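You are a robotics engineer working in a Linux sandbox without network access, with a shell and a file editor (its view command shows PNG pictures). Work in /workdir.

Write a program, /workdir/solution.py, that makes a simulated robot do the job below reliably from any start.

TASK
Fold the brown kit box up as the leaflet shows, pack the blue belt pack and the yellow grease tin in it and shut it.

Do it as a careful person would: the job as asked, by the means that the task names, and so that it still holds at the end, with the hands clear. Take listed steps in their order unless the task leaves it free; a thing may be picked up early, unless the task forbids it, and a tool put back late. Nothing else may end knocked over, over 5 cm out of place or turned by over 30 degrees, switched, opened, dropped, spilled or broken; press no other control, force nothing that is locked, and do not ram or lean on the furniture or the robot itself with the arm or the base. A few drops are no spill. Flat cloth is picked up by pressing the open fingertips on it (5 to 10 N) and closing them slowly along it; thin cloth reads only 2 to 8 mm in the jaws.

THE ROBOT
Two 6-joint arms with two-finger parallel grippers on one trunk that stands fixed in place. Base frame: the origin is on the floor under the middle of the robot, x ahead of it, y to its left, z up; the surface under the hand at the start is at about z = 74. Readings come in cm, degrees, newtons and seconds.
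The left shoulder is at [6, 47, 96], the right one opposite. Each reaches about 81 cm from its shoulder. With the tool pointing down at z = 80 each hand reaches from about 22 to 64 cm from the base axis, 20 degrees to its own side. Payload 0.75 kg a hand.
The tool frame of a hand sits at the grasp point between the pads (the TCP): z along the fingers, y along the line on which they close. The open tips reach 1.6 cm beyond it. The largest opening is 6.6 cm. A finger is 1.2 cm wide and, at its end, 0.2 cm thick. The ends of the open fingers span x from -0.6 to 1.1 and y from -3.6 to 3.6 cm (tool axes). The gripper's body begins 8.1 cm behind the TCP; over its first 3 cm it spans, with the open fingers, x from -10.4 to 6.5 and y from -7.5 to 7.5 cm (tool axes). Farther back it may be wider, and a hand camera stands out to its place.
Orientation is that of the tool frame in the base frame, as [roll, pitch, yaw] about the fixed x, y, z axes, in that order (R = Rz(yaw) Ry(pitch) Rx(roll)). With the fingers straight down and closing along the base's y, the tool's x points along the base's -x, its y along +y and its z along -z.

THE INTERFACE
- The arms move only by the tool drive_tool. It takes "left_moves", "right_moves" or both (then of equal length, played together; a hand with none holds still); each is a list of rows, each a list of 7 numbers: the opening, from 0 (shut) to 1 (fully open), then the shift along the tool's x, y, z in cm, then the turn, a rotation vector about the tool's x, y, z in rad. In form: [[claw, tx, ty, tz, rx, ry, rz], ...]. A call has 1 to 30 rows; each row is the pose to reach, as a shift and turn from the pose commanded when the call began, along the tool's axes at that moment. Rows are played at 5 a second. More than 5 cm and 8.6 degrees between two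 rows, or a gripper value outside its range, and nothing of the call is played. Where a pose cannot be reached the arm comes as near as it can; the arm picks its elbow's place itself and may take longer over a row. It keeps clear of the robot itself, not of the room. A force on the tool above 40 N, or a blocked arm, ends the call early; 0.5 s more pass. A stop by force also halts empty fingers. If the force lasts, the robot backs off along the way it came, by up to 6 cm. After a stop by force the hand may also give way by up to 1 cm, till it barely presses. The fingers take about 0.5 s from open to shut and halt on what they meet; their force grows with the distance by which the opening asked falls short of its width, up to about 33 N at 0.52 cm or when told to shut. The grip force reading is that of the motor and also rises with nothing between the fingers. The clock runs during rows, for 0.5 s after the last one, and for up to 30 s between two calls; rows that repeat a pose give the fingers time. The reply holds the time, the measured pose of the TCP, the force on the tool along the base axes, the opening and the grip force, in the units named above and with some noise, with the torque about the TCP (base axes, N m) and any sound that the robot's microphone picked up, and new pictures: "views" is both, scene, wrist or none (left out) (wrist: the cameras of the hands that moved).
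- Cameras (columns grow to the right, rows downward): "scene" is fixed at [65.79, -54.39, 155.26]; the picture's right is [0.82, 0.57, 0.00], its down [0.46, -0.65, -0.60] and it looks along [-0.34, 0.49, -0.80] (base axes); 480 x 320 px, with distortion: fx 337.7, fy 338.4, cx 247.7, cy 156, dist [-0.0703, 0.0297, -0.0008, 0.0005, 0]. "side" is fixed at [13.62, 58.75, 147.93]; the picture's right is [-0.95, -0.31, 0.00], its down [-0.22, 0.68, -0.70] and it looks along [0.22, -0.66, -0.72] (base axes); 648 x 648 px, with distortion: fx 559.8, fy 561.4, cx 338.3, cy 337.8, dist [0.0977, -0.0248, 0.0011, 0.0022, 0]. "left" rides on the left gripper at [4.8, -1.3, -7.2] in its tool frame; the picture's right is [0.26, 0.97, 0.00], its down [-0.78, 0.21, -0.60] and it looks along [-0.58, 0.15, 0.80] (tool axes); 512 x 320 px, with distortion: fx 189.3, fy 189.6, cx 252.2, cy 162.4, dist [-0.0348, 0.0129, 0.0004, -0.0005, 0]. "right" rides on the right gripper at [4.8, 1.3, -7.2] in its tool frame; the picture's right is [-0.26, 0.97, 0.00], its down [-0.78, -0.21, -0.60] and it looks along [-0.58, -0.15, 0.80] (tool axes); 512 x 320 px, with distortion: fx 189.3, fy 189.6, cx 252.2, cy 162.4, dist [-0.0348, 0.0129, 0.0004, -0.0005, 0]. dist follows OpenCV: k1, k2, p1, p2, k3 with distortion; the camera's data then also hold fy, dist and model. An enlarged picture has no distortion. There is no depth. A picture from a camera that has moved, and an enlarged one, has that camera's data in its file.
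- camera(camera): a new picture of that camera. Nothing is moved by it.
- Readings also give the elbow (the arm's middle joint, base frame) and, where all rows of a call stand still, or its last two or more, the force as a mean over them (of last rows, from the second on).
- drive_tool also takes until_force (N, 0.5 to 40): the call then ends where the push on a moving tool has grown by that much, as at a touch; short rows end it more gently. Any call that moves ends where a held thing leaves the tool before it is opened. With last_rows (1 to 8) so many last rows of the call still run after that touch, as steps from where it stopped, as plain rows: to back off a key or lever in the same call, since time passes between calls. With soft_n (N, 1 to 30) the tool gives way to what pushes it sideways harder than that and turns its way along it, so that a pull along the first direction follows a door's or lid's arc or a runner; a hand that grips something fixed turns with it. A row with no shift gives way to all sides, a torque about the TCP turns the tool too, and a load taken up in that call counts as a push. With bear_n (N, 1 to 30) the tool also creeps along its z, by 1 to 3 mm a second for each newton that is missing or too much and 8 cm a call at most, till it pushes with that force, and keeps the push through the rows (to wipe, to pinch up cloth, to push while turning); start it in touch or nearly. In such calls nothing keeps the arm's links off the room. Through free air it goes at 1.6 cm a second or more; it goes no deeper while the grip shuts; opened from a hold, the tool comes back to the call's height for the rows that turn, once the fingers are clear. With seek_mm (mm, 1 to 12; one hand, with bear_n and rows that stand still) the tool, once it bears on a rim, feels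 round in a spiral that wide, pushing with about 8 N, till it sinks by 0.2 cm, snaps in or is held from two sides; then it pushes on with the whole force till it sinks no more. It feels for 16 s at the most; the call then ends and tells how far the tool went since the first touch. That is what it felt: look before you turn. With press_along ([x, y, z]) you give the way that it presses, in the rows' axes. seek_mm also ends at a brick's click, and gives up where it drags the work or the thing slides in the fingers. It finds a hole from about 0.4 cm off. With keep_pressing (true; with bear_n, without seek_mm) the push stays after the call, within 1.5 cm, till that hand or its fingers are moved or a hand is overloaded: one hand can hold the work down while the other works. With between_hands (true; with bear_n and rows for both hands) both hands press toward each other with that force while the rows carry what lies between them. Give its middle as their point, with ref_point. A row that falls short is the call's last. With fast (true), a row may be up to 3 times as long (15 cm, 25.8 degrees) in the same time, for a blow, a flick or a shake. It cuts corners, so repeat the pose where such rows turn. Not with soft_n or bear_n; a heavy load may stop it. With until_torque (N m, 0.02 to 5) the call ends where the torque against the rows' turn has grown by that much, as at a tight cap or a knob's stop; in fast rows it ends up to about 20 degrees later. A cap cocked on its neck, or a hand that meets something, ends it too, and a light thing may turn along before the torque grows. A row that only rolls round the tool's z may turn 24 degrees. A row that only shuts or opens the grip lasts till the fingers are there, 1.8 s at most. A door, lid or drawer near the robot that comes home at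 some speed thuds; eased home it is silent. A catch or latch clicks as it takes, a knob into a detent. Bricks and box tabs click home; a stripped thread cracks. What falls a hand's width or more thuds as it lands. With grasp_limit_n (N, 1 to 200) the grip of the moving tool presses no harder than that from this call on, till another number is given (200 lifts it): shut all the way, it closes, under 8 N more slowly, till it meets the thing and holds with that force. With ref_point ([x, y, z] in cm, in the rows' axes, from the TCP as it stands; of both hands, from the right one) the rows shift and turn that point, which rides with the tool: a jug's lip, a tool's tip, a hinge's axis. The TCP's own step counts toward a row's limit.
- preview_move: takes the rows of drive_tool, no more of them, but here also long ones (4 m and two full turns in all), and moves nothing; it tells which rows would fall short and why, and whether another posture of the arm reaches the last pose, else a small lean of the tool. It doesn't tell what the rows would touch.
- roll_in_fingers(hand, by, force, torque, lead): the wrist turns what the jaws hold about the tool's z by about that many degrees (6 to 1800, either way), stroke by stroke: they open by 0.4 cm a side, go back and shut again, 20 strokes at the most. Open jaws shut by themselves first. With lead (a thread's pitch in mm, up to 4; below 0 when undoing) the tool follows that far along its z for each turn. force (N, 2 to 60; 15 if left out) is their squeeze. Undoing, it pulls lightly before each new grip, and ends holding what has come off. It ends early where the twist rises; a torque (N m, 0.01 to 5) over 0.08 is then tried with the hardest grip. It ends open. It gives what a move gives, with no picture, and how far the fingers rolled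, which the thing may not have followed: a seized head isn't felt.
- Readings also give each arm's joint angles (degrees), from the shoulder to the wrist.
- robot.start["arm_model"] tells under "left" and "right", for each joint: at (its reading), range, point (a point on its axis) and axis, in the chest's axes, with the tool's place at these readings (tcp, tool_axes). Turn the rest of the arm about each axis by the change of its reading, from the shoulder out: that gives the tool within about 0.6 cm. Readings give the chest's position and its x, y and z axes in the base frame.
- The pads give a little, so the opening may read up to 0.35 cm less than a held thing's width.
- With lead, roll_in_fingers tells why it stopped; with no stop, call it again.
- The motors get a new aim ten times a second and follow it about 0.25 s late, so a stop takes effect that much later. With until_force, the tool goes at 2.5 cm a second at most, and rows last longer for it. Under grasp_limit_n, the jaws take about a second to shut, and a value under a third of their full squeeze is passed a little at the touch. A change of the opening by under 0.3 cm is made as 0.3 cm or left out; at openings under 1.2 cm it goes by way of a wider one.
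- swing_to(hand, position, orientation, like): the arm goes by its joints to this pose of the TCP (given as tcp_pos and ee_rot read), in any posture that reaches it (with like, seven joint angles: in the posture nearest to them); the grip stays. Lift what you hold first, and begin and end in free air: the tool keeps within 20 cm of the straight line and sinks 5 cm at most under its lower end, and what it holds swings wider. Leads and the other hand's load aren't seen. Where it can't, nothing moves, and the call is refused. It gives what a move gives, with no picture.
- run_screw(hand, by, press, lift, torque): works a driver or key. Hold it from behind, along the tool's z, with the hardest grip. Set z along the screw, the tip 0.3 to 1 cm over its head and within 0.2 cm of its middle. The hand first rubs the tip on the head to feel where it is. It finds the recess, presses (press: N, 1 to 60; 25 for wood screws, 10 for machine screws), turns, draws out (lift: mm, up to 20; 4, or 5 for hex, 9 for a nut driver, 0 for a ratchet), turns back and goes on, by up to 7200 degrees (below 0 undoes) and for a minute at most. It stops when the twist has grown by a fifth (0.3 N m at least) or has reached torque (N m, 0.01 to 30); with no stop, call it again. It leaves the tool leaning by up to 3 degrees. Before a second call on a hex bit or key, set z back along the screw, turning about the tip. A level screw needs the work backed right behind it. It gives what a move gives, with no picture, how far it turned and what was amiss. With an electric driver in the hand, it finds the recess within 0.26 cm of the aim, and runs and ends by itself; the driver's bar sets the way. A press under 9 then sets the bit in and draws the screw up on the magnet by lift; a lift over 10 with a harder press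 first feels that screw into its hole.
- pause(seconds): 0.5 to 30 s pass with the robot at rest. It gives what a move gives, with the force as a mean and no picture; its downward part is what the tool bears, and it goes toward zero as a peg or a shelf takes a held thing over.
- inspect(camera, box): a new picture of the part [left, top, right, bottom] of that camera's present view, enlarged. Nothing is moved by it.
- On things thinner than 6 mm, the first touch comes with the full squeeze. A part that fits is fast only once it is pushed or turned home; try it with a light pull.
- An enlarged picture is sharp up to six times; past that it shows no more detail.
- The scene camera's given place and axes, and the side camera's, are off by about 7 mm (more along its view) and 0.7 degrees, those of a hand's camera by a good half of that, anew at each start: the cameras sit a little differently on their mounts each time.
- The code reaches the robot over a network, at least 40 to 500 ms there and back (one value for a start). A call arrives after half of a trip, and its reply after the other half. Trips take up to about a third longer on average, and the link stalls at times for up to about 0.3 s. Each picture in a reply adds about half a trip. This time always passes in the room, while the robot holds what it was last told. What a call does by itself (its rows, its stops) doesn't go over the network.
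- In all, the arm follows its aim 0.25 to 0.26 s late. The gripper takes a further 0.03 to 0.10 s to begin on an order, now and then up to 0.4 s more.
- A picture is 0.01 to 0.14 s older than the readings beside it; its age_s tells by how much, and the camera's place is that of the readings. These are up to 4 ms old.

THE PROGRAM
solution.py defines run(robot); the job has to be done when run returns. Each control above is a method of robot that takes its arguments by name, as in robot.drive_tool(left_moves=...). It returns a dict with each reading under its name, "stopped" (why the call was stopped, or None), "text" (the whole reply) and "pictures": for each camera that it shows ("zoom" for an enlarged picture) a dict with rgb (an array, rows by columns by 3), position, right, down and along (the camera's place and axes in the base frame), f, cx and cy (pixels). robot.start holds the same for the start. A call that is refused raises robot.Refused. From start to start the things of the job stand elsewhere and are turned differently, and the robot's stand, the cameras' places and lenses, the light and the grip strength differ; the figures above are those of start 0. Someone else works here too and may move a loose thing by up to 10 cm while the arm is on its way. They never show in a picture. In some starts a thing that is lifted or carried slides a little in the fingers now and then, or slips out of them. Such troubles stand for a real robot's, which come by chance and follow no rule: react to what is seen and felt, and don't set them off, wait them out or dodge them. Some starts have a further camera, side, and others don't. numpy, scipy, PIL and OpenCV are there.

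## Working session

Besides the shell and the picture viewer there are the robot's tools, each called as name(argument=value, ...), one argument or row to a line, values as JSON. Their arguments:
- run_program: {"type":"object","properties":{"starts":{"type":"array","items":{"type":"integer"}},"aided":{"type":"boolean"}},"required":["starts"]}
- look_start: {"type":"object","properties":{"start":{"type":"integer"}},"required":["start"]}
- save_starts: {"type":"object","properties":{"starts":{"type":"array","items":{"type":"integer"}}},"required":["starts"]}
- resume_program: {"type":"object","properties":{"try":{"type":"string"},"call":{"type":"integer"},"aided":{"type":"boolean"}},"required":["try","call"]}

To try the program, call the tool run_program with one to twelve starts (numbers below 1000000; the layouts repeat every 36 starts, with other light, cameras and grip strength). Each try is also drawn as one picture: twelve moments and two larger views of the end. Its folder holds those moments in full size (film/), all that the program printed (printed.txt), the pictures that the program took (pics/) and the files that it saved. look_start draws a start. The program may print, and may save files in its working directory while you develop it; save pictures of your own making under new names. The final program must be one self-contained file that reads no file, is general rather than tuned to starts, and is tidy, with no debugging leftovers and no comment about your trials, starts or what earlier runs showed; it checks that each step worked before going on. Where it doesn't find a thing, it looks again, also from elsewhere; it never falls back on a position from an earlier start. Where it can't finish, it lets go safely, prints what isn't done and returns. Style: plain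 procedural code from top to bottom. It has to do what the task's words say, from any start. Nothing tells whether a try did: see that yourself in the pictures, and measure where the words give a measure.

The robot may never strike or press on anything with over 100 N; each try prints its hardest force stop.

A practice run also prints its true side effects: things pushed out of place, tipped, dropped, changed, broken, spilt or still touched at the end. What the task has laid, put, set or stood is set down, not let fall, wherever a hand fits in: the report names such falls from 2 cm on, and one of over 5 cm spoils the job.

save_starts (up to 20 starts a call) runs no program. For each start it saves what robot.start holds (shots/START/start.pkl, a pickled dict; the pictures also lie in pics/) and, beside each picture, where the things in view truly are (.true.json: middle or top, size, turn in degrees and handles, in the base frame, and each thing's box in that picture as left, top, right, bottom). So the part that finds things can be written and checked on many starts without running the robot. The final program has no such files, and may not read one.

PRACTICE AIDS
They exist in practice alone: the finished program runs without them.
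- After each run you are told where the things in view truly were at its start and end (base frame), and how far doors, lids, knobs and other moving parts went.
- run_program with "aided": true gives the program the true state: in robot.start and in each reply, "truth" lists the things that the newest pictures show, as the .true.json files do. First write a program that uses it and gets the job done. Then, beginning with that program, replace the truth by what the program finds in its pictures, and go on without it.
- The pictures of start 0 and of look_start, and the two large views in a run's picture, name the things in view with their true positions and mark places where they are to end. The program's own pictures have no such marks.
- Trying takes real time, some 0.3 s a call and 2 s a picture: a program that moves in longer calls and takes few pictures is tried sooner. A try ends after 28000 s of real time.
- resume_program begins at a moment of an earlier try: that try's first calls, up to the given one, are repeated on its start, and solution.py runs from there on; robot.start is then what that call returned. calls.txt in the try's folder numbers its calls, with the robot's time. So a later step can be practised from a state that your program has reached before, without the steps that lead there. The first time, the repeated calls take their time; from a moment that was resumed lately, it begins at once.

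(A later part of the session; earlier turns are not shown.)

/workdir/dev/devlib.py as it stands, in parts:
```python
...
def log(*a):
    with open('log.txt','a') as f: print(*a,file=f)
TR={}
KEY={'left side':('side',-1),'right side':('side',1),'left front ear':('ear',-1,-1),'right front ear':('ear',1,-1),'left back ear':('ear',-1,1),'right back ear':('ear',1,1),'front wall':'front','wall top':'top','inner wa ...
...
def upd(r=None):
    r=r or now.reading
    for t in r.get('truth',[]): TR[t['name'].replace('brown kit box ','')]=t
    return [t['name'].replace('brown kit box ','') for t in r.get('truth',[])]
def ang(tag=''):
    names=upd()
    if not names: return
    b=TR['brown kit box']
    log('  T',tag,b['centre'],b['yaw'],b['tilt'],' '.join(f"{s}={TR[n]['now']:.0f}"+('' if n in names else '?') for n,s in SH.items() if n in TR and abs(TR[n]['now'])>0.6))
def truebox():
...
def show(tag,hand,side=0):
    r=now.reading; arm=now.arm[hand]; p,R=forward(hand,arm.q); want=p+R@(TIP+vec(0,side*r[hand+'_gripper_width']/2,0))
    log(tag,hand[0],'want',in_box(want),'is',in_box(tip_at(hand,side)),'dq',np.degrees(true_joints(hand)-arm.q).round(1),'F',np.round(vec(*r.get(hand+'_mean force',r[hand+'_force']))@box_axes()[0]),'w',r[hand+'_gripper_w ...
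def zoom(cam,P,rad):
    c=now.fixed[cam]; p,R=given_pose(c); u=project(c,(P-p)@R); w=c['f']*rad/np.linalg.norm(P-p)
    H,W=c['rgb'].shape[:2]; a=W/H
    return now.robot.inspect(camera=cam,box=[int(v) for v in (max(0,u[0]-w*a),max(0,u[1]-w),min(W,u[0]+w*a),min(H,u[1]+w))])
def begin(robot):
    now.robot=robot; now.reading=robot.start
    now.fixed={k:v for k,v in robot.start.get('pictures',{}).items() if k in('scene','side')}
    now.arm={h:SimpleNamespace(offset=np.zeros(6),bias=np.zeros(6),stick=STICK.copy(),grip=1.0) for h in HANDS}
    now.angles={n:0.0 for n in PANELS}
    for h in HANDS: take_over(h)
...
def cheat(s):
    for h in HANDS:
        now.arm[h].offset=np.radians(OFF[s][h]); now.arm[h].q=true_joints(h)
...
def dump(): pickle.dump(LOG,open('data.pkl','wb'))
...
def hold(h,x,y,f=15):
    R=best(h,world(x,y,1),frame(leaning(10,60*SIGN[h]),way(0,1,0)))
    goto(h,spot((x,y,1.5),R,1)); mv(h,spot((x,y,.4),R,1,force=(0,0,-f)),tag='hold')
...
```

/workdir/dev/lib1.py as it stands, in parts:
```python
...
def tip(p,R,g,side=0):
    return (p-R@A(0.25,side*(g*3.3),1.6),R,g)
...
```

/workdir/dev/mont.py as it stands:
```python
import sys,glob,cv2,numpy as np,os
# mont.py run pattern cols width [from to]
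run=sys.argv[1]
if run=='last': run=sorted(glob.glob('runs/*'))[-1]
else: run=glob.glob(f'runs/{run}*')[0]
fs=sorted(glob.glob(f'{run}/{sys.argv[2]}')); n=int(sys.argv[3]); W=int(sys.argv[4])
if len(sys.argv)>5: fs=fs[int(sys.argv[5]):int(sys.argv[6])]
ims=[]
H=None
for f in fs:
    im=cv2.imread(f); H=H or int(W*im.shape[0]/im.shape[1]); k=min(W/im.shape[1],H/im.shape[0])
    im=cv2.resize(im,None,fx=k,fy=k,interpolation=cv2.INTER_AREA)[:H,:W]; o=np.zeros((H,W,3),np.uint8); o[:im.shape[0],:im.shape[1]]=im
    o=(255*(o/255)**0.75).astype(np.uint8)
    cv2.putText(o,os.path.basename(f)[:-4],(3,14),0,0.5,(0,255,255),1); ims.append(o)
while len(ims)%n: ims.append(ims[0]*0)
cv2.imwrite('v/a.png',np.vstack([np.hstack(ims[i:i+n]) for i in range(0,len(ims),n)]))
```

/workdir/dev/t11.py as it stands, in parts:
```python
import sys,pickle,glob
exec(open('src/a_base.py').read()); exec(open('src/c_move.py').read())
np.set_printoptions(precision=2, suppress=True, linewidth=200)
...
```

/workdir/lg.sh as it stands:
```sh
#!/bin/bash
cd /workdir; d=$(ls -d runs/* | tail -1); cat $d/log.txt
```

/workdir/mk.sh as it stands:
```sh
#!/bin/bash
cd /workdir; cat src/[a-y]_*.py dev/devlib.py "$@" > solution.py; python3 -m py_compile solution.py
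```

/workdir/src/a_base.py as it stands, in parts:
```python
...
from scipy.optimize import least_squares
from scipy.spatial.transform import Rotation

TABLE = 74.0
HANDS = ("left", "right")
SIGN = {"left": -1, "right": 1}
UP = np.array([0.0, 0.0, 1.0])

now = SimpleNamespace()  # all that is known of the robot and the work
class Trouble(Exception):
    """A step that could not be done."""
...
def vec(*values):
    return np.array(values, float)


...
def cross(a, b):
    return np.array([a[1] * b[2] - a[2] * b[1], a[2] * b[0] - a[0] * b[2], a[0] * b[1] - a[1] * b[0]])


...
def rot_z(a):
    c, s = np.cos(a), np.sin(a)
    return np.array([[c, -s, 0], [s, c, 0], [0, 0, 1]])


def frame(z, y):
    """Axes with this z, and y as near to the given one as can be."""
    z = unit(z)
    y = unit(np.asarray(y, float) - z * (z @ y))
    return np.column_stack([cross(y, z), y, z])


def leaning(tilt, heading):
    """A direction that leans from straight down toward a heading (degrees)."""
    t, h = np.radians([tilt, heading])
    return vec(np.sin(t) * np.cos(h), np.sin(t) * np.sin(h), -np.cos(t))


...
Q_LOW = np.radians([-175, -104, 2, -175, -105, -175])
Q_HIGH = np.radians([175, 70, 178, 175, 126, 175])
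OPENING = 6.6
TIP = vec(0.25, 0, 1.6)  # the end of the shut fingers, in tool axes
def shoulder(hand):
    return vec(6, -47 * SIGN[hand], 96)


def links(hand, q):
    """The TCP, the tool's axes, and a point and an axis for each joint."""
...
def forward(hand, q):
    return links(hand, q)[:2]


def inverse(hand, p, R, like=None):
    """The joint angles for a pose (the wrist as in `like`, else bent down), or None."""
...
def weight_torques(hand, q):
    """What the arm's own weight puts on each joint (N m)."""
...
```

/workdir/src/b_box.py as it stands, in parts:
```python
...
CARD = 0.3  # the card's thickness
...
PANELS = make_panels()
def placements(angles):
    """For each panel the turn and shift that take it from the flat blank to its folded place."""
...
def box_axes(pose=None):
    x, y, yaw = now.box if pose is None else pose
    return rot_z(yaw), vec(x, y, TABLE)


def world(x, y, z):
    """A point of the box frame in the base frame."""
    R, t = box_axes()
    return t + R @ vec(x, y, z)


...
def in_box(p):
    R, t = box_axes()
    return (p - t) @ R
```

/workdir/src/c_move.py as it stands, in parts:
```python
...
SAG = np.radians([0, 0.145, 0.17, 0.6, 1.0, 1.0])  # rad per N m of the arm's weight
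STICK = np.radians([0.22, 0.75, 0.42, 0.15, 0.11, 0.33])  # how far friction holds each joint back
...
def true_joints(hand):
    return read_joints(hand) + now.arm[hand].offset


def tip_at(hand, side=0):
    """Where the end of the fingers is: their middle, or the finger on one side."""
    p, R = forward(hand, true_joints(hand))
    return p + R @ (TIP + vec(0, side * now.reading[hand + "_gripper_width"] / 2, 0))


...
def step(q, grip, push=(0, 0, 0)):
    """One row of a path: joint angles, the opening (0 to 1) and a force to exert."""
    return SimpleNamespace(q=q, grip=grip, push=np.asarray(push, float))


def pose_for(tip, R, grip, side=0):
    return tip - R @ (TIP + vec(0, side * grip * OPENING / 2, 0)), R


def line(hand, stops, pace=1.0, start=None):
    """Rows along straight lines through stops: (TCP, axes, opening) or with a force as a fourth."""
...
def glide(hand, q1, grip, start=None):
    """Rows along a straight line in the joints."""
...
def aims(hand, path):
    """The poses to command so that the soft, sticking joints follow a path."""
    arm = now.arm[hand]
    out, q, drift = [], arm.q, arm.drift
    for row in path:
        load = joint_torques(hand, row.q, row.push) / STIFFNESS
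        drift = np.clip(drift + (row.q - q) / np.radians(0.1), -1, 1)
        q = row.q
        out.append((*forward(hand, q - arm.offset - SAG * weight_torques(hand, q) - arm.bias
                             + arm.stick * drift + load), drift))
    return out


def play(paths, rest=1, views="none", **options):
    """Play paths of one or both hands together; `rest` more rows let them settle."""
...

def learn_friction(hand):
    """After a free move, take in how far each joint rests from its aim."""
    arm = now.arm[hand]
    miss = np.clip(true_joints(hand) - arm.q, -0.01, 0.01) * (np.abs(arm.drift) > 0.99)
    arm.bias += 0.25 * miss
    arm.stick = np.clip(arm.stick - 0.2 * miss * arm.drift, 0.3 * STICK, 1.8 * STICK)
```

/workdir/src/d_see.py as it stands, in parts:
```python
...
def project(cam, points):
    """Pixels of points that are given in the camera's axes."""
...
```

View /workdir/v/a.png

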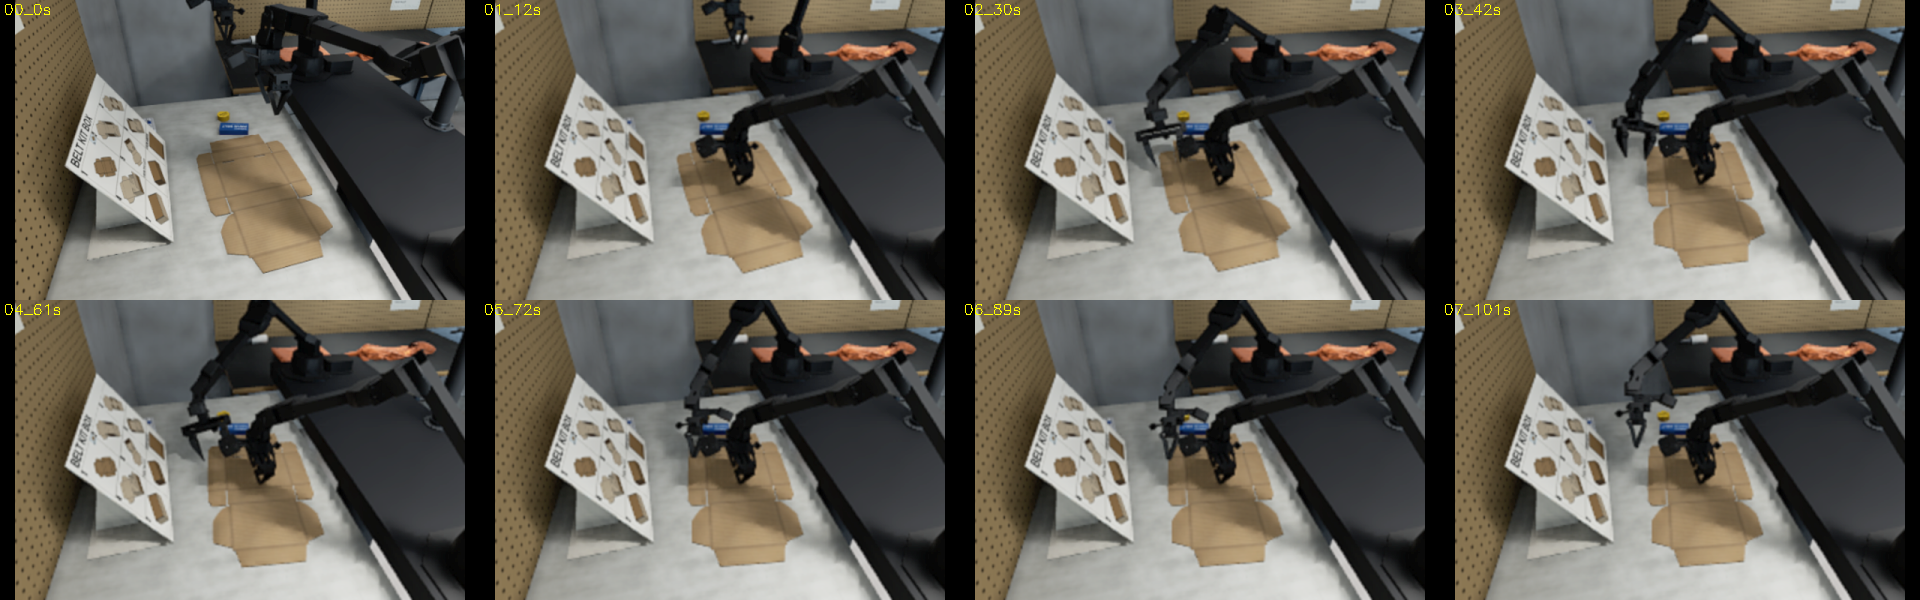

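```bash
cd /workdir; python3 - <<'E'
import re
s=open('src/c_move.py').read()
s=s[:s.index('def learn_friction')]
s=s.replace("- arm.offset - SAG * weight_torques(hand, q) - arm.bias\n                             + arm.stick * drift + load), drift))","- arm.offset - SAG * weight_torques(hand, q) + STICK * drift + load), drift))")
open('src/c_move.py','w').write(s)
s=open('src/a_base.py').read()
s=s.replace("from scipy.spatial.transform","from scipy.spatial import cKDTree\nfrom scipy.spatial.transform")
s=s.replace('SIGN = {"left": -1, "right": 1}','SIGN = {"left": -1, "right": 1}\nOTHER = {"left": "right", "right": "left"}')
open('src/a_base.py','w').write(s)
E
cat > src/e_plan.py <<'E'
# ---------------------------------------------------------------- finding room for the hands

FINGER_BALLS = vec(0.25, 0.3, 0.4, 0.75, 0.2, 0.7, -1.8, 1.4, 0.2, 1.2, -5, 2.2).reshape(-1, 4)
BODY_BALLS = np.array([(0, y, -9.6, 2.2) for y in (-5.5, -2.7, 0, 2.7, 5.5)]
                      + [(-8.6, 0, -11.5, 3), (-4.5, 0, -12.5, 2.5), (0, 0, -13, 3.6), (0, 0, -17, 3.2)])
PLATE = vec(17, 83.5)  # the front and the top of the plate that the arms stand on


def balls(hand, q, grip):
    """An arm as balls (x, y, z, radius); the first six are the fingers."""
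    p, R, points, _ = links(hand, q)
    finger = FINGER_BALLS + (0, grip * OPENING / 2, 0, 0)
    local = np.vstack([finger, finger * (1, -1, 1, 1), [(4.8, 1.3 * SIGN[hand], -8.2, 1.8)], BODY_BALLS])
    local[:, :3] = p + local[:, :3] @ R.T
    along = np.linspace(0, 1, 7)[:, None]
    return np.vstack([local, np.column_stack([points[3] + along * (points[2] - points[3]), np.full(7, 3.3)])])


def gap_between(a, b):
    d = a[:, None, :3] - b[None, :, :3]
    return (np.sqrt((d * d).sum(2)) - a[:, None, 3] - b[None, :, 3]).min()


def room_gap(b):
    """How far an arm's balls stay from the table, the robot's plate, the leaflet and the loose things."""
    c, r = b[:, :3], b[:, 3]
    gaps = [(c[:, 2] - r - TABLE)[6:], np.hypot(np.maximum(c[:, 0] - PLATE[0], 0),
                                                np.maximum(c[:, 2] - PLATE[1], 0)) - r]
    if now.leaflet is not None:
        local = (c - now.leaflet.foot) @ now.leaflet.axes
        outside = np.column_stack([np.abs(local[:, 0]) - 21.5, local[:, 1] - 29, local[:, 2]])
        gaps.append(np.linalg.norm(np.maximum(outside, 0), axis=1) - r - 0.5)
    for thing in now.things.values():
        local = np.abs((c - thing.centre) @ rot_z(thing.yaw)) - thing.size / 2
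        gaps.append(np.linalg.norm(np.maximum(local, 0), axis=1) - r + 0.3)
    return min(g.min() for g in gaps)


def make_patches():
    """Points spread over each panel."""
    patches = {}
    for name, panel in PANELS.items():
        low, high = panel.outline.min(0), panel.outline.max(0)
        x, y = (np.linspace(a + 0.01, b - 0.01, int((b - a) / 0.8) + 2) for a, b in zip(low, high))
        patches[name] = np.array([(u, v, CARD / 2) for u in x for v in y
                                  if cv2.pointPolygonTest(panel.outline.astype(np.float32), (u, v), True) > -0.3])
    return patches


PATCHES = make_patches()


def card_trees(bends=None):
    """The raised card with some creases changed: all of it, and the part that those creases don't move."""
    bends = bends or {}
    placed = placements({**now.angles, **bends})
    R, t = box_axes()
    trees = []
    for skip in ((), bends):
        points = np.vstack([PATCHES[name] @ A.T + b for name, (A, b) in placed.items()
                            if name not in skip and PANELS[name].parent not in skip])
        trees.append(cKDTree(np.vstack([points[points[:, 2] > 0.7], (0, 0, -99)]) @ R.T + t))
    return trees


def card_gap(b, trees, fingers=0):
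    """How far an arm's balls stay from the card; with fingers=1 these may touch what is being bent."""
    return min((trees[0].query(b[6:, :3])[0] - b[6:, 3]).min(),
               (trees[fingers].query(b[:6, :3])[0] - b[:6, 3]).min() + 0.6)


def joint_cost(q):
    """How awkward a posture is: 0 when easy, infinite when out of the question."""
    if q is None:
        return np.inf
    margin = min(np.degrees(np.minimum(q - Q_LOW, Q_HIGH - q).min()) - 7, np.degrees(q[4]) - 18, np.degrees(q[2]) - 30)
    if margin < 0:
        return np.inf
    return max(0, 1 - margin / 18) + 0.1 * max(0, abs(q[3]) - 1) + 0.05 * abs(q[5])


def stop(tip, R, grip, side=0, push=(0, 0, 0), bends=None):
    """A place for a fingertip, with the tool's axes and a force to exert, all in the box frame."""
    return SimpleNamespace(tip=np.asarray(tip, float), R=R, grip=grip, side=side, push=vec(*push), bends=bends)


def in_world(s):
    R, t = box_axes()
    return (*pose_for(t + R @ s.tip, R @ s.R, s.grip, s.side), s.grip, R @ s.push)


def tip_drop(R):
    """How far a fingertip's lowest corner lies under its middle."""
    return 0.62 * abs(R[2, 0]) + 0.1 * abs(R[2, 1]) + 0.04


def tightness(gap, enough):
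    return np.inf if gap < 0 else 2 * max(0, 1 - gap / enough) ** 2


def rate(hand, stops, trees, fingers):
    """The cost of passing through stops, and the balls that the arm sweeps."""
    qs = [inverse(hand, *in_world(s)[:2]) for s in stops]
    cost = max(joint_cost(q) for q in qs)
    if not np.isfinite(cost) or np.abs(np.diff(qs + qs[-1:], axis=0)).max() > 1.5:
        return np.inf, None
    swept = [balls(hand, q, s.grip) for q, s in zip(qs, stops)]
    gap = min(min(room_gap(b), min(card_gap(b, t, fingers) for t in states)) for b, states in zip(swept, trees))
    return cost + tightness(gap, 2.0), np.vstack(swept)


def hold_stops(hand, places):
    """Ways in which a hand's shut fingers may press on one of these places, with the places' costs."""
    yaw = now.box[2]
    for x, y, cost in places:
        out = world(x, y, 0) - shoulder(hand)
        for tilt, aside in [(8, 0)] + [(t, a) for t in (20, 32, 44) for a in (-45, -20, 0, 20, 45)]:
            z = leaning(tilt, np.degrees(np.arctan2(out[1], out[0]) - yaw) + aside)
            for spin in (-90, -45, 0, 45, 90):
                R = frame(z, rot_z(np.arctan2(out[1], out[0]) - yaw)[:, 1]) @ rot_z(np.radians(spin))
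                yield stop((x, y, CARD + tip_drop(R)), R, 0), cost + tilt / 120


def choose(ways, places):
    """The best pair of a way to work (cost, stops) for one hand and a place to hold for the other."""
    cache = {}

    def trees_of(s):
        key = tuple((s.bends or {}).items())
        if key not in cache:
            cache[key] = card_trees(s.bends)
        return cache[key]

    best = SimpleNamespace(cost=np.inf)
    for hand in HANDS:
        works = []
        for cost, stops in ways:
            keys = [s for s in stops if s.bends is not None]
            more, swept = rate(hand, keys, [[trees_of(s)] for s in keys], 1)
            if cost + more < best.cost:
                works.append((cost + more, stops, swept))
        if not works:
            continue
        works = sorted(works, key=lambda w: w[0])[:30]
        holds = []
        for s, cost in hold_stops(OTHER[hand], places):
            more, swept = rate(OTHER[hand], [s], [list(cache.values())], 0)
            if np.isfinite(more):
                holds.append((cost + more, s, swept))
        holds.sort(key=lambda h: h[0])
        for cost, stops, swept in works:
            for more, s, held in holds:
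                if cost + more >= best.cost:
                    break
                gap = gap_between(swept, held)
                total = cost + more + tightness(gap - 1.5, 3.0)
                if total < best.cost:
                    best = SimpleNamespace(cost=total, hand=hand, stops=stops, hold=s, gap=gap)
    return best


def rest_joints(hand, x=32, y=34, z=97):
    return inverse(hand, vec(x, -y * SIGN[hand], z), frame(-UP, vec(0, 1, 0)))


def path_gap(hand, path, trees):
    """How close a path comes to anything, the other arm included."""
    other = now.arm[OTHER[hand]]
    beside = balls(OTHER[hand], other.q, other.grip)
    gap = np.inf
    for row in path:
        b = balls(hand, row.q, row.grip)
        gap = min(gap, gap_between(b, beside) - 1, room_gap(b), card_gap(b, trees), b[:6, 2].min() - TABLE - 1)
    return gap


def ways_out(hand, q, grip):
    """Short paths from a posture up into free air."""
    p, R = forward(hand, q)
    start = step(q, grip)
    for height in (0, 4, 8, 12, 17):
        for direction in (UP, -R[:, 2]) if height else (UP,):
            try:
                path = [start] + line(hand, [(p + direction * height, R, grip)], 2.0, start)
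            except Trouble:
                continue
            if min(np.minimum(row.q - Q_LOW, Q_HIGH - row.q).min() for row in path) > 0.02:
                yield path


def route(hand, q, grip):
    """A path to a posture that keeps clear of everything, as far as its two ends allow."""
    arm = now.arm[hand]
    trees = card_trees()
    ends = []
    for q_end, grip_end in ((arm.q, arm.grip), (q, grip)):
        paths = list(ways_out(hand, q_end, grip_end))
        allowed = min(1.0, path_gap(hand, paths[0], trees)) - 0.15 if paths else 0
        ends.append([(path, max(0, allowed - path_gap(hand, path, trees))) for path in paths]
                    or [([step(q_end, grip_end)], 0)])
    vias = [None] + [rest_joints(hand, *place) for place in ((34, 22, 97), (32, 34, 97), (30, 40, 106))]
    options = sorted(((len(a) + len(b) + 40 * (ca + cb) + 12 * i, i, m, n) for m, (a, ca) in enumerate(ends[0])
                      for n, (b, cb) in enumerate(ends[1]) for i in range(len(vias))))
    best = np.inf, None
    for cost, i, m, n in options:
        if cost >= best[0]:
            break
        up, down = ends[0][m][0], ends[1][n][0][::-1]
        across = glide(hand, vias[i], grip, up[-1]) if i else []
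        across += glide(hand, down[0].q, grip, (across or up)[-1])
        cost += 40 * max(0, 1.5 - path_gap(hand, up[-1:] + across[::2] + across[-1:], trees))
        if cost < best[0]:
            best = cost, up[1:] + across + down[1:]
    return best[1]


def travel(hand, q, grip, **options):
    """Move through free air to a posture and check that the arm got there."""
    done = play({hand: route(hand, q, grip)}, **options)
    if not done or np.linalg.norm(forward(hand, true_joints(hand))[0] - forward(hand, q)[0]) > 2:
        raise Trouble("the %s arm was held up on its way" % hand)


def approach(hand, s, above=1.5, **options):
    p, R, grip, _ = in_world(s)
    q = inverse(hand, p + UP * above, R)
    if q is None:
        raise Trouble("the %s hand can't reach" % hand)
    travel(hand, q, grip, **options)


def follow(hand, stops, pace=0.8, **options):
    """Work along stops that are given in the box frame."""
    if not play({hand: line(hand, [in_world(s) for s in stops], pace)}, **options):
        raise Trouble("the %s hand was stopped: %s" % (hand, now.reading["stopped"]))


def press(hand, s, force=14):
    """Hold the card down."""
    approach(hand, s)
    follow(hand, [s, stop(s.tip, s.R, s.grip, s.side, (0, 0, -force))], 0.6)


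def let_go(hand):
    """Ease off, and lift the fingers from what they pressed on."""
    arm = now.arm[hand]
    p, R = forward(hand, true_joints(hand))
    play({hand: line(hand, [(p + UP * 0.2, R, arm.grip), (p + UP * 1.6, R, arm.grip)])}, rest=0)


def retire(hand):
    travel(hand, rest_joints(hand), 1, rest=0)


E
cat > src/g_fold.py <<'E'
# ---------------------------------------------------------------- folding

def along_edge(out, skew, flip, lean):
    """Axes for a hand whose fingers close across an edge: tilted along it by skew, and outward by lean."""
    skew, lean = np.radians([skew, lean])
    down = -np.sin(lean) * out - np.cos(lean) * UP
    return frame(np.cos(skew) * down + np.sin(skew) * cross(UP, out), flip * (np.sin(lean) * UP - np.cos(lean) * out))


def spoke(out, angle):
    return out * np.cos(np.radians(angle)) + UP * np.sin(np.radians(angle))


def prise_stops(name, root, length, R, side, top=60):
    """Press a fingertip against a flat panel's cut edge and lift the panel by friction."""
    out, low = PANELS[name].out, root + UP * tip_drop(R)
    stops = [stop(low + out * (length + 0.8), R, 1, side, -2.5 * UP, {name: 0}),
             stop(low + out * length, R, 1, side, -8 * out - 2 * UP)]
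    for angle in range(10, top + 1, 10):
        push = -7 * spoke(out, angle) + 1.5 * spoke(out, angle + 90)
        stops.append(stop(low + length * spoke(out, angle), R, 1, side, push, {name: angle} if angle % 30 == 0 else None))
    stops.append(stop(low + (length + 1) * spoke(out, top - 10), R, 1, side))
    return stops


def crease_stops(name, root, length, R, side):
    """Get a finger under a lifted panel, turn it right over and press the crease."""
    out, low = PANELS[name].out, root + UP * tip_drop(R)
    stops = [stop(low + out * (length + 1.2) + UP * 2, R, 1, side), stop(low + out * (length + 0.8) + UP * 0.6, R, 1, side)]
    for angle in range(30, 91, 15):
        stops.append(stop(low + length * spoke(out, angle) - UP * 1.4, R, 1, side, -2 * out,
                          {name: angle} if angle == 90 else None))
    for angle in range(105, 181, 15):
        stops.append(stop(low + (length - 1.6) * spoke(out, angle) + UP * 0.6 * np.sin(np.radians(angle - 90)), R, 1, side,
                          (3 if angle < 180 else 5) * spoke(out, angle + 90), {name: angle} if angle % 45 == 0 else None))
    stops.append(stop(low + length * spoke(out, 150) + UP * 1.0, R, 1, side))
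    stops.append(stop(low + length * spoke(out, 125) + UP * 2.5, R, 1, side, bends={name: 90}))
    return stops


def panel_ways(name, shifts):
    panel = PANELS[name]
    length = ((panel.outline - panel.pivot[:2]) @ panel.out[:2]).max()
    for shift in shifts:
        root = panel.pivot * (1, 1, 0) + shift * panel.axis
        for skew in (0, 12, -12, 24, -24, 36, -36, 48, -48):
            for lean in (4, 14, 26):
                for flip in (1, -1):
                    R = along_edge(panel.out, skew, flip, lean)
                    yield (abs(skew) / 120 + lean / 80 + abs(shift) / 30,
                           prise_stops(name, root, length, R, -flip) + crease_stops(name, root, length, R, -flip))


def ear_ways(name):
    """One finger sweeps the ear round its crease; then both squeeze it against the side."""
    _, s, end = name
    out, crease = vec(s, 0, 0), vec(9.15 * s, 7.32 * end, 0)
    for skew in (0, 12, 24, 36):
        for lean in (0, -12):
            for flip in (1, -1):
                R = along_edge(out, -skew * s * end, flip, lean)
                low = crease + UP * (2.4 + tip_drop(R))
                stops = []
                for angle, radius in ((-38, 4.2), (0, 3.4), (30, 3.4), (60, 3.4), (90, 3.6), (115, 3.8), (135, 3.8)):
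                    a = np.radians(angle)
                    stops.append(stop(low + radius * vec(-s * np.sin(a), end * np.cos(a), 0), R, 1, flip,
                                      bends={name: max(angle, 0)} if angle in (-38, 60, 115) else None))
                middle = low + vec(-0.2 * s, -3.2 * end, 0)
                touch = {name: 180, ("side", s): 90}
                stops += [stop(middle, R, 0.7), stop(middle, R, 0.4), stop(middle, R, 0.15), stop(middle, R, 0.09, bends=touch),
                          stop(middle, R, 0.09), stop(middle, R, 0.4), stop(middle + UP * 4.2, R, 0.4, bends=touch)]
                yield skew / 120 - lean / 40, stops


FLOOR_PLACES = [(x, y) for x in (-4, -2, 0, 2, 4) for y in (-4, 0, 3, 6)]


def work(ways, places):
    plan = choose(list(ways), places)
    if not np.isfinite(plan.cost):
        raise Trouble("no room for both hands")
    return plan


E
cat > dev/e11.py <<'E'
def sync():
    now.box=truebox()
    for n,k in KEY.items():
        if n in TR: now.angles[k]=TR[n]['now']
    for n in ('blue belt pack','yellow grease tin'):
        if n in TR: now.things[n]=SimpleNamespace(centre=vec(*TR[n]['centre']),yaw=np.radians(TR[n]['yaw']),size=vec(*TR[n]['size']))
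def doit(plan,chunk=2,pics=()):
    h=plan.hand
    log('plan',h,'cost',round(plan.cost,2),'gap',round(plan.gap,1),'first',plan.stops[0].tip,'z',plan.stops[0].R[:,2],'x',plan.stops[0].R[:,0],'hold',plan.hold.tip,plan.hold.R[:,2],plan.hold.R[:,0])
    for k in HANDS: retire(k)
    press(OTHER[h],plan.hold); sync()
    approach(h,plan.stops[0],above=1.5 if plan.stops[0].tip[2]<1.5 else 0.1)
    for i in range(0,len(plan.stops),chunk):
        follow(h,plan.stops[i:i+chunk],0.6,rest=0); show(i,h,plan.stops[min(i+chunk,len(plan.stops))-1].side); ang()
        if i in pics: zoom('scene',world(0,0,3),16)
    let_go(OTHER[h]); sync(); ang('done')
def run(robot):
    begin(robot); cheat(25); now.things={}; sync(); log(now.box)
    now.leaflet=SimpleNamespace(foot=vec(63,0,74),axes=np.column_stack([vec(0,-1,0),vec(.34,0,.94),vec(-.94,0,.34)]))
    try: exp()
    finally: dump()
def exp():
    for s in (1,-1):
        t=time.process_time()
        plan=work(panel_ways(('side',s),(-5,-2,2,5)),[(x,y,abs(y)/30) for x,y in FLOOR_PLACES]); log('time',time.process_time()-t)
        doit(plan,pics=(18,))
    for e in (-1,1):
      for s in (1,-1):
        plan=work(ear_ways(('ear',s,e)),[(x,y*-e,0) for x,y in FLOOR_PLACES])
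        doit(plan,pics=(4,10))
    for k in HANDS: retire(k)
    zoom('scene',world(0,0,3),16)
E
sed -i 's/,bias=np.zeros(6),stick=STICK.copy()//' dev/devlib.py
./mk.sh dev/e11.py
cat > dev/off.py <<'E'
# offline harness: exec the sources with a fake state
import glob,time,sys
exec(''.join(open(f).read() for f in sorted(glob.glob('src/[a-y]_*.py'))))
np.set_printoptions(precision=2, suppress=True, linewidth=200)
now.box=vec(39.1,.1,.09); now.angles={n:0.0 for n in PANELS}; now.things={}
now.leaflet=SimpleNamespace(foot=vec(63,0,74),axes=np.column_stack([vec(0,-1,0),vec(.34,0,.94),vec(-.94,0,.34)]))
now.arm={h:SimpleNamespace(offset=np.zeros(6),grip=1.0,q=rest_joints(h),push=np.zeros(3)) for h in HANDS}
def pp(tag,plan):
    if not np.isfinite(plan.cost): print(tag,'NONE'); return
    print(tag,plan.hand,'cost',round(plan.cost,2),'gap',round(plan.gap,1),'first',plan.stops[0].tip,'z',plan.stops[0].R[:,2],'x',plan.stops[0].R[:,0],'hold',plan.hold.tip,plan.hold.R[:,2])
E
cat > dev/t12.py <<'E'
exec(open('dev/off.py').read())
for s in (1,-1):
    t=time.time(); pp(s,choose(list(panel_ways(('side',s),(-5,-2,2,5))),[(x,y,abs(y)/30) for x,y in FLOOR_PLACES])); print(time.time()-t)
    now.angles['side',s]=90
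for e in (-1,1):
  for s in (1,-1):
    t=time.time(); pp((s,e),choose(list(ear_ways(('ear',s,e))),[(x,y*-e,0) for x,y in FLOOR_PLACES])); print(time.time()-t)
    now.angles['ear',s,e]=90
E
python3 dev/t12.py
```

```text
1 left cost 1.34 gap 4.5 first [15.3   5.    0.41] z [-0.06 -0.59 -0.81] x [-0.04  0.81 -0.59] hold [-4.   -4.    0.41] [ 0.09  0.11 -0.99]
0.6165330410003662
-1 right cost 0.92 gap 5.7 first [-15.3   -5.     0.05] z [ 0.07 -0.   -1.  ] x [ 0.  1. -0.] hold [4.   6.   0.42] [-0.08 -0.52 -0.85]
1.5731091499328613
(1, -1) right cost 1.03 gap 5.4 first [ 11.74 -10.63   2.71] z [ 0.19  0.41 -0.89] x [ 0.08 -0.91 -0.4 ] hold [-4.    6.    0.41] [ 0.07 -0.12 -0.99]
0.3768031597137451
(-1, -1) right cost 0.4 gap 5.0 first [-11.74 -10.63   2.44] z [ 0. -0. -1.] x [ 0. -1.  0.] hold [2.   6.   0.38] [-0.06 -0.34 -0.94]
0.38112831115722656
(1, 1) left cost 0.66 gap 5.3 first [11.74 10.63  2.69] z [-0.   -0.41 -0.91] x [ 0.    0.91 -0.41] hold [-4.   -3.    0.41] [ 0.09  0.11 -0.99]
0.37109994888305664
(-1, 1) left cost 1.08 gap 4.8 first [-11.74  10.63   2.46] z [-0.21  0.   -0.98] x [-0. -1.  0.] hold [ 0.   -6.    0.42] [-0.01  0.53 -0.85]
0.39961862564086914
```

run_program(
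  starts=[25],
  aided=true,
)

```text
start 25: the program ran to its end; ended at 223 s after 103 calls; force stops 0; side effects: none; picture: runs/014_start25/film.png
truly, at the start (base frame, cm): brown kit box middle [39.1, 0.1, 74.1], turned 5.0 degrees; blue belt pack middle [40.2, -23.3, 75.0], turned -13.0 degrees; brown kit box inside top [39.1, 0.2, 74.3], turned 5.0 degrees; yellow grease tin middle [42.7, -32.7, 75.0], turned 32.0 degrees; brown kit box back wall middle [38.2, 10.3, 74.1], turned to -0.0 degrees (shut 90.0, open 0.0); brown kit box left side middle [27.4, -1.0, 74.1], turned to 0.0 degrees (shut 90.0, open 0.0); brown kit box left back ear middle [26.4, 9.2, 74.1], turned to 0.0 degrees (shut 90.0, open 0.0); brown kit box front wall middle [40.1, -10.2, 74.1], turned to -0.0 degrees (shut 90.0, open 0.0); brown kit box lid middle [37.3, 20.1, 74.1], turned to 0.0 degrees (shut 90.0, open 0.0); brown kit box right side middle [50.9, 1.2, 74.1], turned to 0.0 degrees (shut 90.0, open 0.0); brown kit box right back ear middle [49.9, 11.4, 74.1], turned to 0.0 degrees (shut 90.0, open 0.0); brown kit box left front ear middle [28.3, -11.2, 74.1], turned to -0.0 degrees (shut 90.0, open 0.0); brown kit box left lid wing middle [26.5, 19.4, 74.1], turned to 0.0 degrees (shut 90.0, open 0.0); brown kit box wall top middle [40.4, -13.2, 74.1], turned to -0.0 degrees (shut 90.0, open 0.0); brown kit box inner wall middle [40.6, -16.1, 74.1], turned to -0.0 degrees (shut 90.0, open 0.0); brown kit box right lid wing middle [47.9, 21.4, 74.1], turned to 0.0 degrees (shut 90.0, open 0.0)
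truly, at the end (base frame, cm): brown kit box middle [38.9, 0.2, 74.2], turned 8.0 degrees; blue belt pack middle [40.2, -23.3, 75.0], turned -13.0 degrees; brown kit box inside top [38.9, 0.4, 74.3], turned 8.0 degrees; yellow grease tin middle [42.7, -32.7, 75.0], turned 32.0 degrees; brown kit box lid flap middle [34.9, 29.4, 74.2], turned to 0.0 degrees (shut 90.0, open 0.0); brown kit box lid middle [36.1, 20.1, 74.1], turned to 0.0 degrees (shut 90.0, open 0.0); brown kit box left lid wing middle [25.5, 19.0, 74.2], turned to 0.0 degrees (shut 90.0, open 0.0); brown kit box right lid wing middle [46.7, 21.9, 74.1], turned to 0.0 degrees (shut 90.0, open 0.0); brown kit box inner wall middle [41.1, -15.9, 74.2], turned to -0.0 degrees (shut 90.0, open 0.0); brown kit box left front ear middle [28.6, -11.6, 74.2], turned to 0.0 degrees (shut 90.0, open 0.0); brown kit box wall top middle [40.7, -13.0, 74.2], turned to -0.0 degrees (shut 90.0, open 0.0); brown kit box back wall middle [37.5, 10.4, 74.2], turned to -0.0 degrees (shut 90.0, open 0.0); brown kit box left back ear middle [25.8, 8.8, 74.2], turned to 0.1 degrees (shut 90.0, open 0.0); brown kit box front wall middle [40.3, -10.0, 74.2], turned to 0.0 degrees (shut 90.0, open 0.0); brown kit box right back ear middle [49.2, 12.0, 74.2], turned to 0.1 degrees (shut 90.0, open 0.0); brown kit box right front ear middle [52.0, -8.4, 74.2], turned to 0.0 degrees (shut 90.0, open 0.0)
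truly, parts that move: brown kit box back wall turns from 90 (shut) to 0 (open) degrees: -0 at the start, -0 to 0.1 on the way, -0 at the end; brown kit box left side turns from 90 (shut) to 0 (open) degrees: 0 at the start, 0 to 0.5 on the way, 0.5 at the end; brown kit box left back ear turns from 90 (shut) to 0 (open) degrees: 0 at the start, 0 to 0.1 on the way, 0.1 at the end; brown kit box front wall turns from 90 (shut) to 0 (open) degrees: -0 at the start, -0 to -0 on the way, 0 at the end; brown kit box lid turns from 90 (shut) to 0 (open) degrees: 0 at the start, -0.1 to 0 on the way, 0 at the end; brown kit box right side turns from 90 (shut) to 0 (open) degrees: 0 at the start, 0 to 10.7 on the way, 0.1 at the end; brown kit box right back ear turns from 90 (shut) to 0 (open) degrees: 0 at the start, 0 to 0.1 on the way, 0.1 at the end; brown kit box left front ear turns from 90 (shut) to 0 (open) degrees: -0 at the start, -0 to -0 on the way, 0 at the end
```

```bash
cd /workdir; ./lg.sh | sed 's/ dq \[[^]]*\]//' | paste -sd' ' | sed 's/ \([0-9]* [lr] want\|plan\|time\)/\n\1/g' | sed 's/  */ /g' | cut -c1-210; python3 dev/mont.py last 'pics/*zoom.png' 3 500
```

```text
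[39.1 0.1 0.09]
time 0.6972753019999999
plan left cost 1.34 gap 4.5 first [15.3 5. 0.41] z [-0.06 -0.59 -0.81] x [-0.04 0.81 -0.59] hold [-4. -4. 0.41] [ 0.09 0.11 -0.99] [-0.99 -0.08 -0.1 ]
0 l want [14.5 5. 0.41] is [14.38 4.96 0.53] F [13. -5. -2.] w 6.59 T [39.1, 0.1, 74.1] 5.0 0 
2 l want [14.17 5. 2.24] is [13.94 5.48 1.5 ] F [13. -3. -6.] w 6.59 T [38.8, 0.2, 74.1] 7.0 0 RS=11
4 l want [13.24 5. 3.85] is [11.12 4.15 2.74] F [ 6. -5. -4.] w 6.59 T [38.7, 0.3, 74.1] 8.0 0 
6 l want [11.82 5. 5.04] is [10.09 4.7 3.64] F [ 7. -5. -4.] w 6.59 T [38.7, 0.3, 74.1] 8.0 0 
8 l want [15.7 5. 2.41] is [15.62 5. 2.47] F [-8. 5. 3.] w 6.59 T [38.7, 0.3, 74.1] 8.0 0 
10 l want [13.78 5. 1.69] is [13.3 4.71 1.51] F [ 8. -5. -4.] w 6.59 T [38.7, 0.3, 74.1] 8.0 0 
12 l want [11.82 5. 3.64] is [11.39 4.68 3.52] F [ 6. -5. -4.] w 6.59 T [38.7, 0.3, 74.1] 8.0 0 
14 l want [9.15 5. 4.36] is [8.57 4.75 4.21] F [ 7. -5. -4.] w 6.59 T [38.7, 0.3, 74.1] 8.0 0 
16 l want [7.27 5. 3.96] is [6.55 4.8 3.52] F [ 6. -6. -4.] w 6.59 T [38.7, 0.3, 74.1] 8.0 0 
18 l want [5.9 5. 2.81] is [5.35 5.05 2.39] F [ 0. -1. 2.] w 6.59 T [38.7, 0.3, 74.1] 8.0 0 
20 l want [5.38 5. 1.01] is [5.09 5.11 0.8 ] F [-1. 3. 8.] w 6.56 T [38.7, 0.3, 74.1] 8.0 0 
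22 l want [6.08 5. 7.29] is [6.05 4.9 7.28] F [-1. 0. -4.] w 6.59 T [38.7, 0.3, 74.1] 8.0 0 T done [38.7, 0.3, 74.1] 8.0 0 
time 1.7340415219999998
plan right cost 0.89 gap 5.7 first [-15.3 -5. 0.05] z [ 0.07 -0. -1. ] x [ 0. 1. -0.] hold [4. 6. 0.42] [-0.1 -0.52 -0.85] [-0.97 0.26 -0.04]
0 r want [-14.5 -5. 0.05] is [-14.17 -5.23 -0.02] F [-10. -7. 4.] w 6.59 T [38.8, 0.2, 74.1] 8.0 0 
2 r want [-14.17 -5. 1.88] is [-12.74 -5.23 2.09] F [-1. 0. -4.] w 6.59 T [38.9, 0.2, 74.1] 8.0 0 
4 r want [-13.24 -5. 3.49] is [-12.08 -5.47 3.56] F [-1. -0. -4.] w 6.59 T [38.9, 0.2, 74.1] 8.0 0 
6 r want [-11.82 -5. 4.68] is [-11.17 -5.36 4.5 ] F [-5. -5. 1.] w 6.59 T [38.9, 0.2, 74.1] 8.0 0 
8 r want [-15.7 -5. 2.05] is [-15.67 -5.05 1.98] F [1. 0. 2.] w 6.59 T [38.9, 0.2, 74.1] 8.0 0 
10 r want [-13.78 -5. 1.32] is [-13.45 -4.96 1.37] F [-4. -4. 1.] w 6.59 T [38.9, 0.2, 74.1] 8.0 0 
12 r want [-11.82 -5. 3.28] is [-11.41 -5.05 3.26] F [-1. -1. -2.] w 6.59 T [38.9, 0.2, 74.1] 8.0 0 
14 r want [-9.15 -5. 4. ] is [-8.7 -5.12 4.21] F [-6. -5. 2.] w 6.59 T [38.9, 0.2, 74.1] 8.0 0 
16 r want [-7.27 -5. 3.59] is [-6.81 -5.24 3.57] F [-5. -5. 2.] w 6.59 T [38.9, 0.2, 74.1] 8.0 0 
18 r want [-5.9 -5. 2.44] is [-5.77 -5.12 2.25] F [-5. -5. 1.] w 6.59 T [38.9, 0.2, 74.1] 8.0 0 
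20 r want [-5.4 -5. 0.65] is [-5.55 -5.27 0.23] F [-6. -6. 6.] w 6.59 T [38.9, 0.2, 74.1] 8.0 0 
22 r want [-6.08 -5. 6.93] is [-6.09 -4.99 6.96] F [ 6. 6. -2.] w 6.59 T [38.9, 0.2, 74.1] 8.0 0 T done [38.9, 0.2, 74.1] 8.0 0 
plan right cost 1.14 gap 5.2 first [ 11.74 -10.63 2.71] z [ 0.19 0.41 -0.89] x [ 0.08 -0.91 -0.4 ] hold [-4. 6. 0.41] [ 0.06 -0.12 -0.99] [ 0.32 0.94 -0.1 ]
0 r want [ 9.15 -10.72 2.71] is [ 9.27 -10.81 2.67] F [10. 4. -4.] w 6.59 T [38.9, 0.2, 74.1] 8.0 0 
2 r want [ 6.21 -9.02 2.71] is [ 6.21 -9.01 2.63] F [ 8. 4. -2.] w 6.59 T [38.9, 0.2, 74.1] 8.0 0 
4 r want [ 5.71 -5.71 2.71] is [ 5.85 -5.68 2.74] F [-7. -5. 2.] w 6.59 T [38.9, 0.2, 74.1] 8.0 0 
6 r want [ 8.95 -4.12 2.71] is [ 9.08 -4.12 2.71] F [-0. 0. 1.] w 4.61 T [38.9, 0.2, 74.1] 8.0 0 
8 r want [ 8.95 -4.12 2.71] is [ 8.73 -4.24 2.4 ] F [-4. -3. 2.] w 0.99 T [38.9, 0.2, 74.1] 8.0 0 
10 r want [ 8.95 -4.12 2.71] is [ 8.9 -4.16 2.47] F [-2. -2. 2.] w 0.61 T [38.9, 0.2, 74.1] 8.0 0 
12 r want [ 8.95 -4.12 6.91] is [ 8.95 -4.08 6.88] F [ 1. 0. -4.] w 2.59 T [38.9, 0.2, 74.1] 8.0 0 T done [38.9, 0.2, 74.2] 8.0 0 
plan right cost 0.25 gap 5.2 first [-11.74 -10.63 2.44] z [ 0. -0. -1.] x [ 0. -1. 0.] hold [2. 6. 0.38] [-0.08 -0.33 -0.94] [-0.97 0.25 -0.01]
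0 r want [ -9.15 -10.72 2.44] is [ -9.15 -10.74 2.43] F [-4. -4. 1.] w 6.59 T [38.9, 0.2, 74.1] 8.0 0 
2 r want [-6.21 -9.02 2.44] is [-6.32 -9. 2.52] F [-5. -4. 2.] w 6.59 T [38.9, 0.2, 74.1] 8.0 0 
4 r want [-5.71 -5.71 2.44] is [-5.51 -5.73 2.43] F [-2. -5. 1.] w 6.59 T [38.9, 0.2, 74.1] 8.0 0 
6 r want [-8.95 -4.12 2.44] is [-8.96 -4.04 2.41] F [-5. -5. 2.] w 4.61 T [38.9, 0.2, 74.1] 8.0 0 
8 r want [-8.95 -4.12 2.44] is [-8.85 -4.08 2.44] F [-4. -4. 2.] w 0.99 T [38.9, 0.2, 74.1] 8.0 0 
10 r want [-8.95 -4.12 2.44] is [-8.77 -3.99 2.44] F [-2. -2. 1.] w 0.51 T [38.9, 0.2, 74.1] 8.0 0 
12 r want [-8.95 -4.12 6.64] is [-8.82 -4.12 6.61] F [ 0. 0. -4.] w 2.62 T [38.9, 0.2, 74.1] 8.0 0 T done [38.9, 0.2, 74.1] 8.0 0 
plan left cost 0.5 gap 4.6 first [11.74 10.63 2.69] z [-0. -0.41 -0.91] x [ 0. -0.91 0.41] hold [-4. -6. 0.43] [ 0.1 0.1 -0.99] [-0.69 -0.71 -0.14]
0 l want [ 9.16 10.72 2.69] is [ 9.3 10.76 2.66] F [ 7. -5. -4.] w 6.59 T [38.9, 0.2, 74.1] 8.0 0 
2 l want [6.21 9.02 2.69] is [6.25 8.99 2.69] F [ 5. -4. -4.] w 6.59 T [38.9, 0.2, 74.1] 8.0 0 
4 l want [5.71 5.71 2.69] is [5.75 5.72 2.63] F [-5. 5. 1.] w 6.59 T [38.9, 0.2, 74.1] 8.0 0 
6 l want [8.95 4.12 2.69] is [9.09 4.14 2.71] F [ 6. -7. -3.] w 4.58 T [38.9, 0.2, 74.1] 8.0 0 
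8 l want [8.95 4.12 2.69] is [9.03 4.17 2.65] F [ 4. -4. -3.] w 0.96 T [38.9, 0.2, 74.1] 8.0 0 
10 l want [8.95 4.12 2.69] is [9.08 4.15 2.7 ] F [ 3. -3. -3.] w 0.51 T [38.9, 0.2, 74.1] 8.0 0 
12 l want [8.95 4.12 6.89] is [9.09 4.15 6.78] F [-0. -0. -4.] w 2.62 T [38.9, 0.2, 74.1] 8.0 0 T done [38.9, 0.2, 74.1] 8.0 0 
plan left cost 1.62 gap 4.5 first [-11.74 10.63 2.46] z [-0.21 0. -0.98] x [-0. -1. 0.] hold [ 4. -6. 0.46] [ 0.17 0.3 -0.94] [-0.98 0.09 -0.15]
0 l want [-9.15 10.72 2.46] is [-9.21 10.69 2.49] F [-3. 5. 2.] w 6.59 T [38.9, 0.2, 74.1] 8.0 0 
2 l want [-6.21 9.02 2.46] is [-6.26 9.09 2.43] F [-3. 5. 3.] w 6.59 T [38.9, 0.2, 74.1] 8.0 0 
4 l want [-5.71 5.71 2.46] is [-5.64 5.89 2.48] F [-3. 7. 2.] w 6.59 T [38.9, 0.2, 74.1] 8.0 0 
6 l want [-8.95 4.12 2.46] is [-9.08 4.1 2.51] F [-4. 7. 2.] w 4.61 T [38.9, 0.2, 74.1] 8.0 0 
8 l want [-8.95 4.12 2.46] is [-9.04 4.08 2.52] F [-3. 6. 2.] w 0.99 T [38.9, 0.2, 74.1] 8.0 0 
10 l want [-8.95 4.12 2.46] is [-9.04 4.06 2.52] F [-3. 6. 2.] w 0.51 T [38.9, 0.2, 74.1] 8.0 0 
12 l want [-8.95 4.12 6.66] is [-8.85 4.06 6.62] F [ 1. -1. -3.] w 2.62 T [38.9, 0.2, 74.1] 8.0 0 T done [38.9, 0.2, 74.2] 8.0 0 
```

```bash
cd /workdir; python3 - <<'E'
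s=open('dev/e11.py').read()
i=s.index('def exp')
open('dev/devlib.py','a').write(s[:i])
E
cat >> dev/devlib.py <<'E'
def tipzoom(h,side,w=45):
    c=now.robot.start['pictures'][h] if 'pictures' in now.robot.start and h in now.robot.start['pictures'] else None
    u=(252+side*0+ (85 if side>0 else -75)+(-0 if h=='left' else 0),0)
    pos=vec(4.81,1.3*SIGN[h],-7.22); sg=-SIGN[h]
    A=np.column_stack([[0.2565*sg,0.9666,0],[-0.7753,0.2059*sg,-0.5971],[-0.5772,0.153*sg,0.8022]])
    u=project(c,(TIP+vec(0,side*3.3,0)-pos)@A)
    return now.robot.inspect(camera=h,box=[int(u[0]-w),int(u[1]-w*.625),int(u[0]+w),int(u[1]+w*.625)])
E
cat > dev/e12.py <<'E'
def trial(h,name,shift,skew,lean,flip,N,down=2,pic=False):
    sync(); P=PANELS[name]; out=P.out; L=5.35; tn=[n for n in KEY if KEY[n]==name][0]
    R=along_edge(out,skew,flip,lean); s=-flip
    low=P.pivot*(1,1,0)+shift*P.axis+UP*tip_drop(R)
    s0=stop(low+out*(L+.8),R,1,s,-down*UP)
    approach(h,s0); follow(h,[s0],.5); t0=in_box(tip_at(h,s)); f0=now.reading[h+'_force']
    if pic: tipzoom(h,s)
    follow(h,[stop(low+out*L,R,1,s,-N*out-down*UP)],.5); t1=in_box(tip_at(h,s))
    if pic: tipzoom(h,s)
    o=f'sk={skew} lean={lean} N={N} dn={down} q={np.degrees(now.arm[h].q).round()} down {t0-s0.tip} in {t1-low-out*L}'
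    for a in (4,8,13):
        follow(h,[stop(low+L*spoke(out,a),R,1,s,-N*spoke(out,a)+a/8*spoke(out,a+90))],.5,rest=0); t2=in_box(tip_at(h,s)); upd(); g=TR[tn]['now']
        o+=f'\n      d={t2-t1} ang={g:.1f} slip={t2[2]-t1[2]-L*np.sin(np.radians(g)):.2f}'
        if pic and a==4: tipzoom(h,s)
    log(o,'moved',truebox()-now.box)
    follow(h,[stop(low+(L+.5)*spoke(out,12),R,1,s),stop(low+out*(L+.8)+UP*1.5,R,1,s)],rest=0)
def exp():
    for k in HANDS: retire(k)
    R=frame(vec(-.1,-.52,-.85),vec(0.26,.8,-.5)); 
    if not np.isfinite(joint_cost(inverse('left',*in_world(stop((4,4,.4),R,0))[:2]))) or R[0,0]>0: R=R@rot_z(np.pi)
    press('left',stop((4,3,.3+tip_drop(R)),R,0),18)
    n=('side',-1)
    for a in [(0,4,1,8,2,True),(0,14,1,8,2,True),(0,14,1,14,2),(0,14,1,8,0),(0,25,1,8,2),(15,14,1,8,2),(-15,14,1,8,2),(15,4,1,8,0),(0,8,1,14,0)]:
        a=list(a); a[2]=1 if along_edge(PANELS[n].out,0,1,0)[1,0]>0 else -1
        try: trial('right',n,5*PANELS[n].axis[1]*-1,*a)
        except Trouble as e: log(a,e)
E
./mk.sh dev/e12.py
```

```text
(no output)
```

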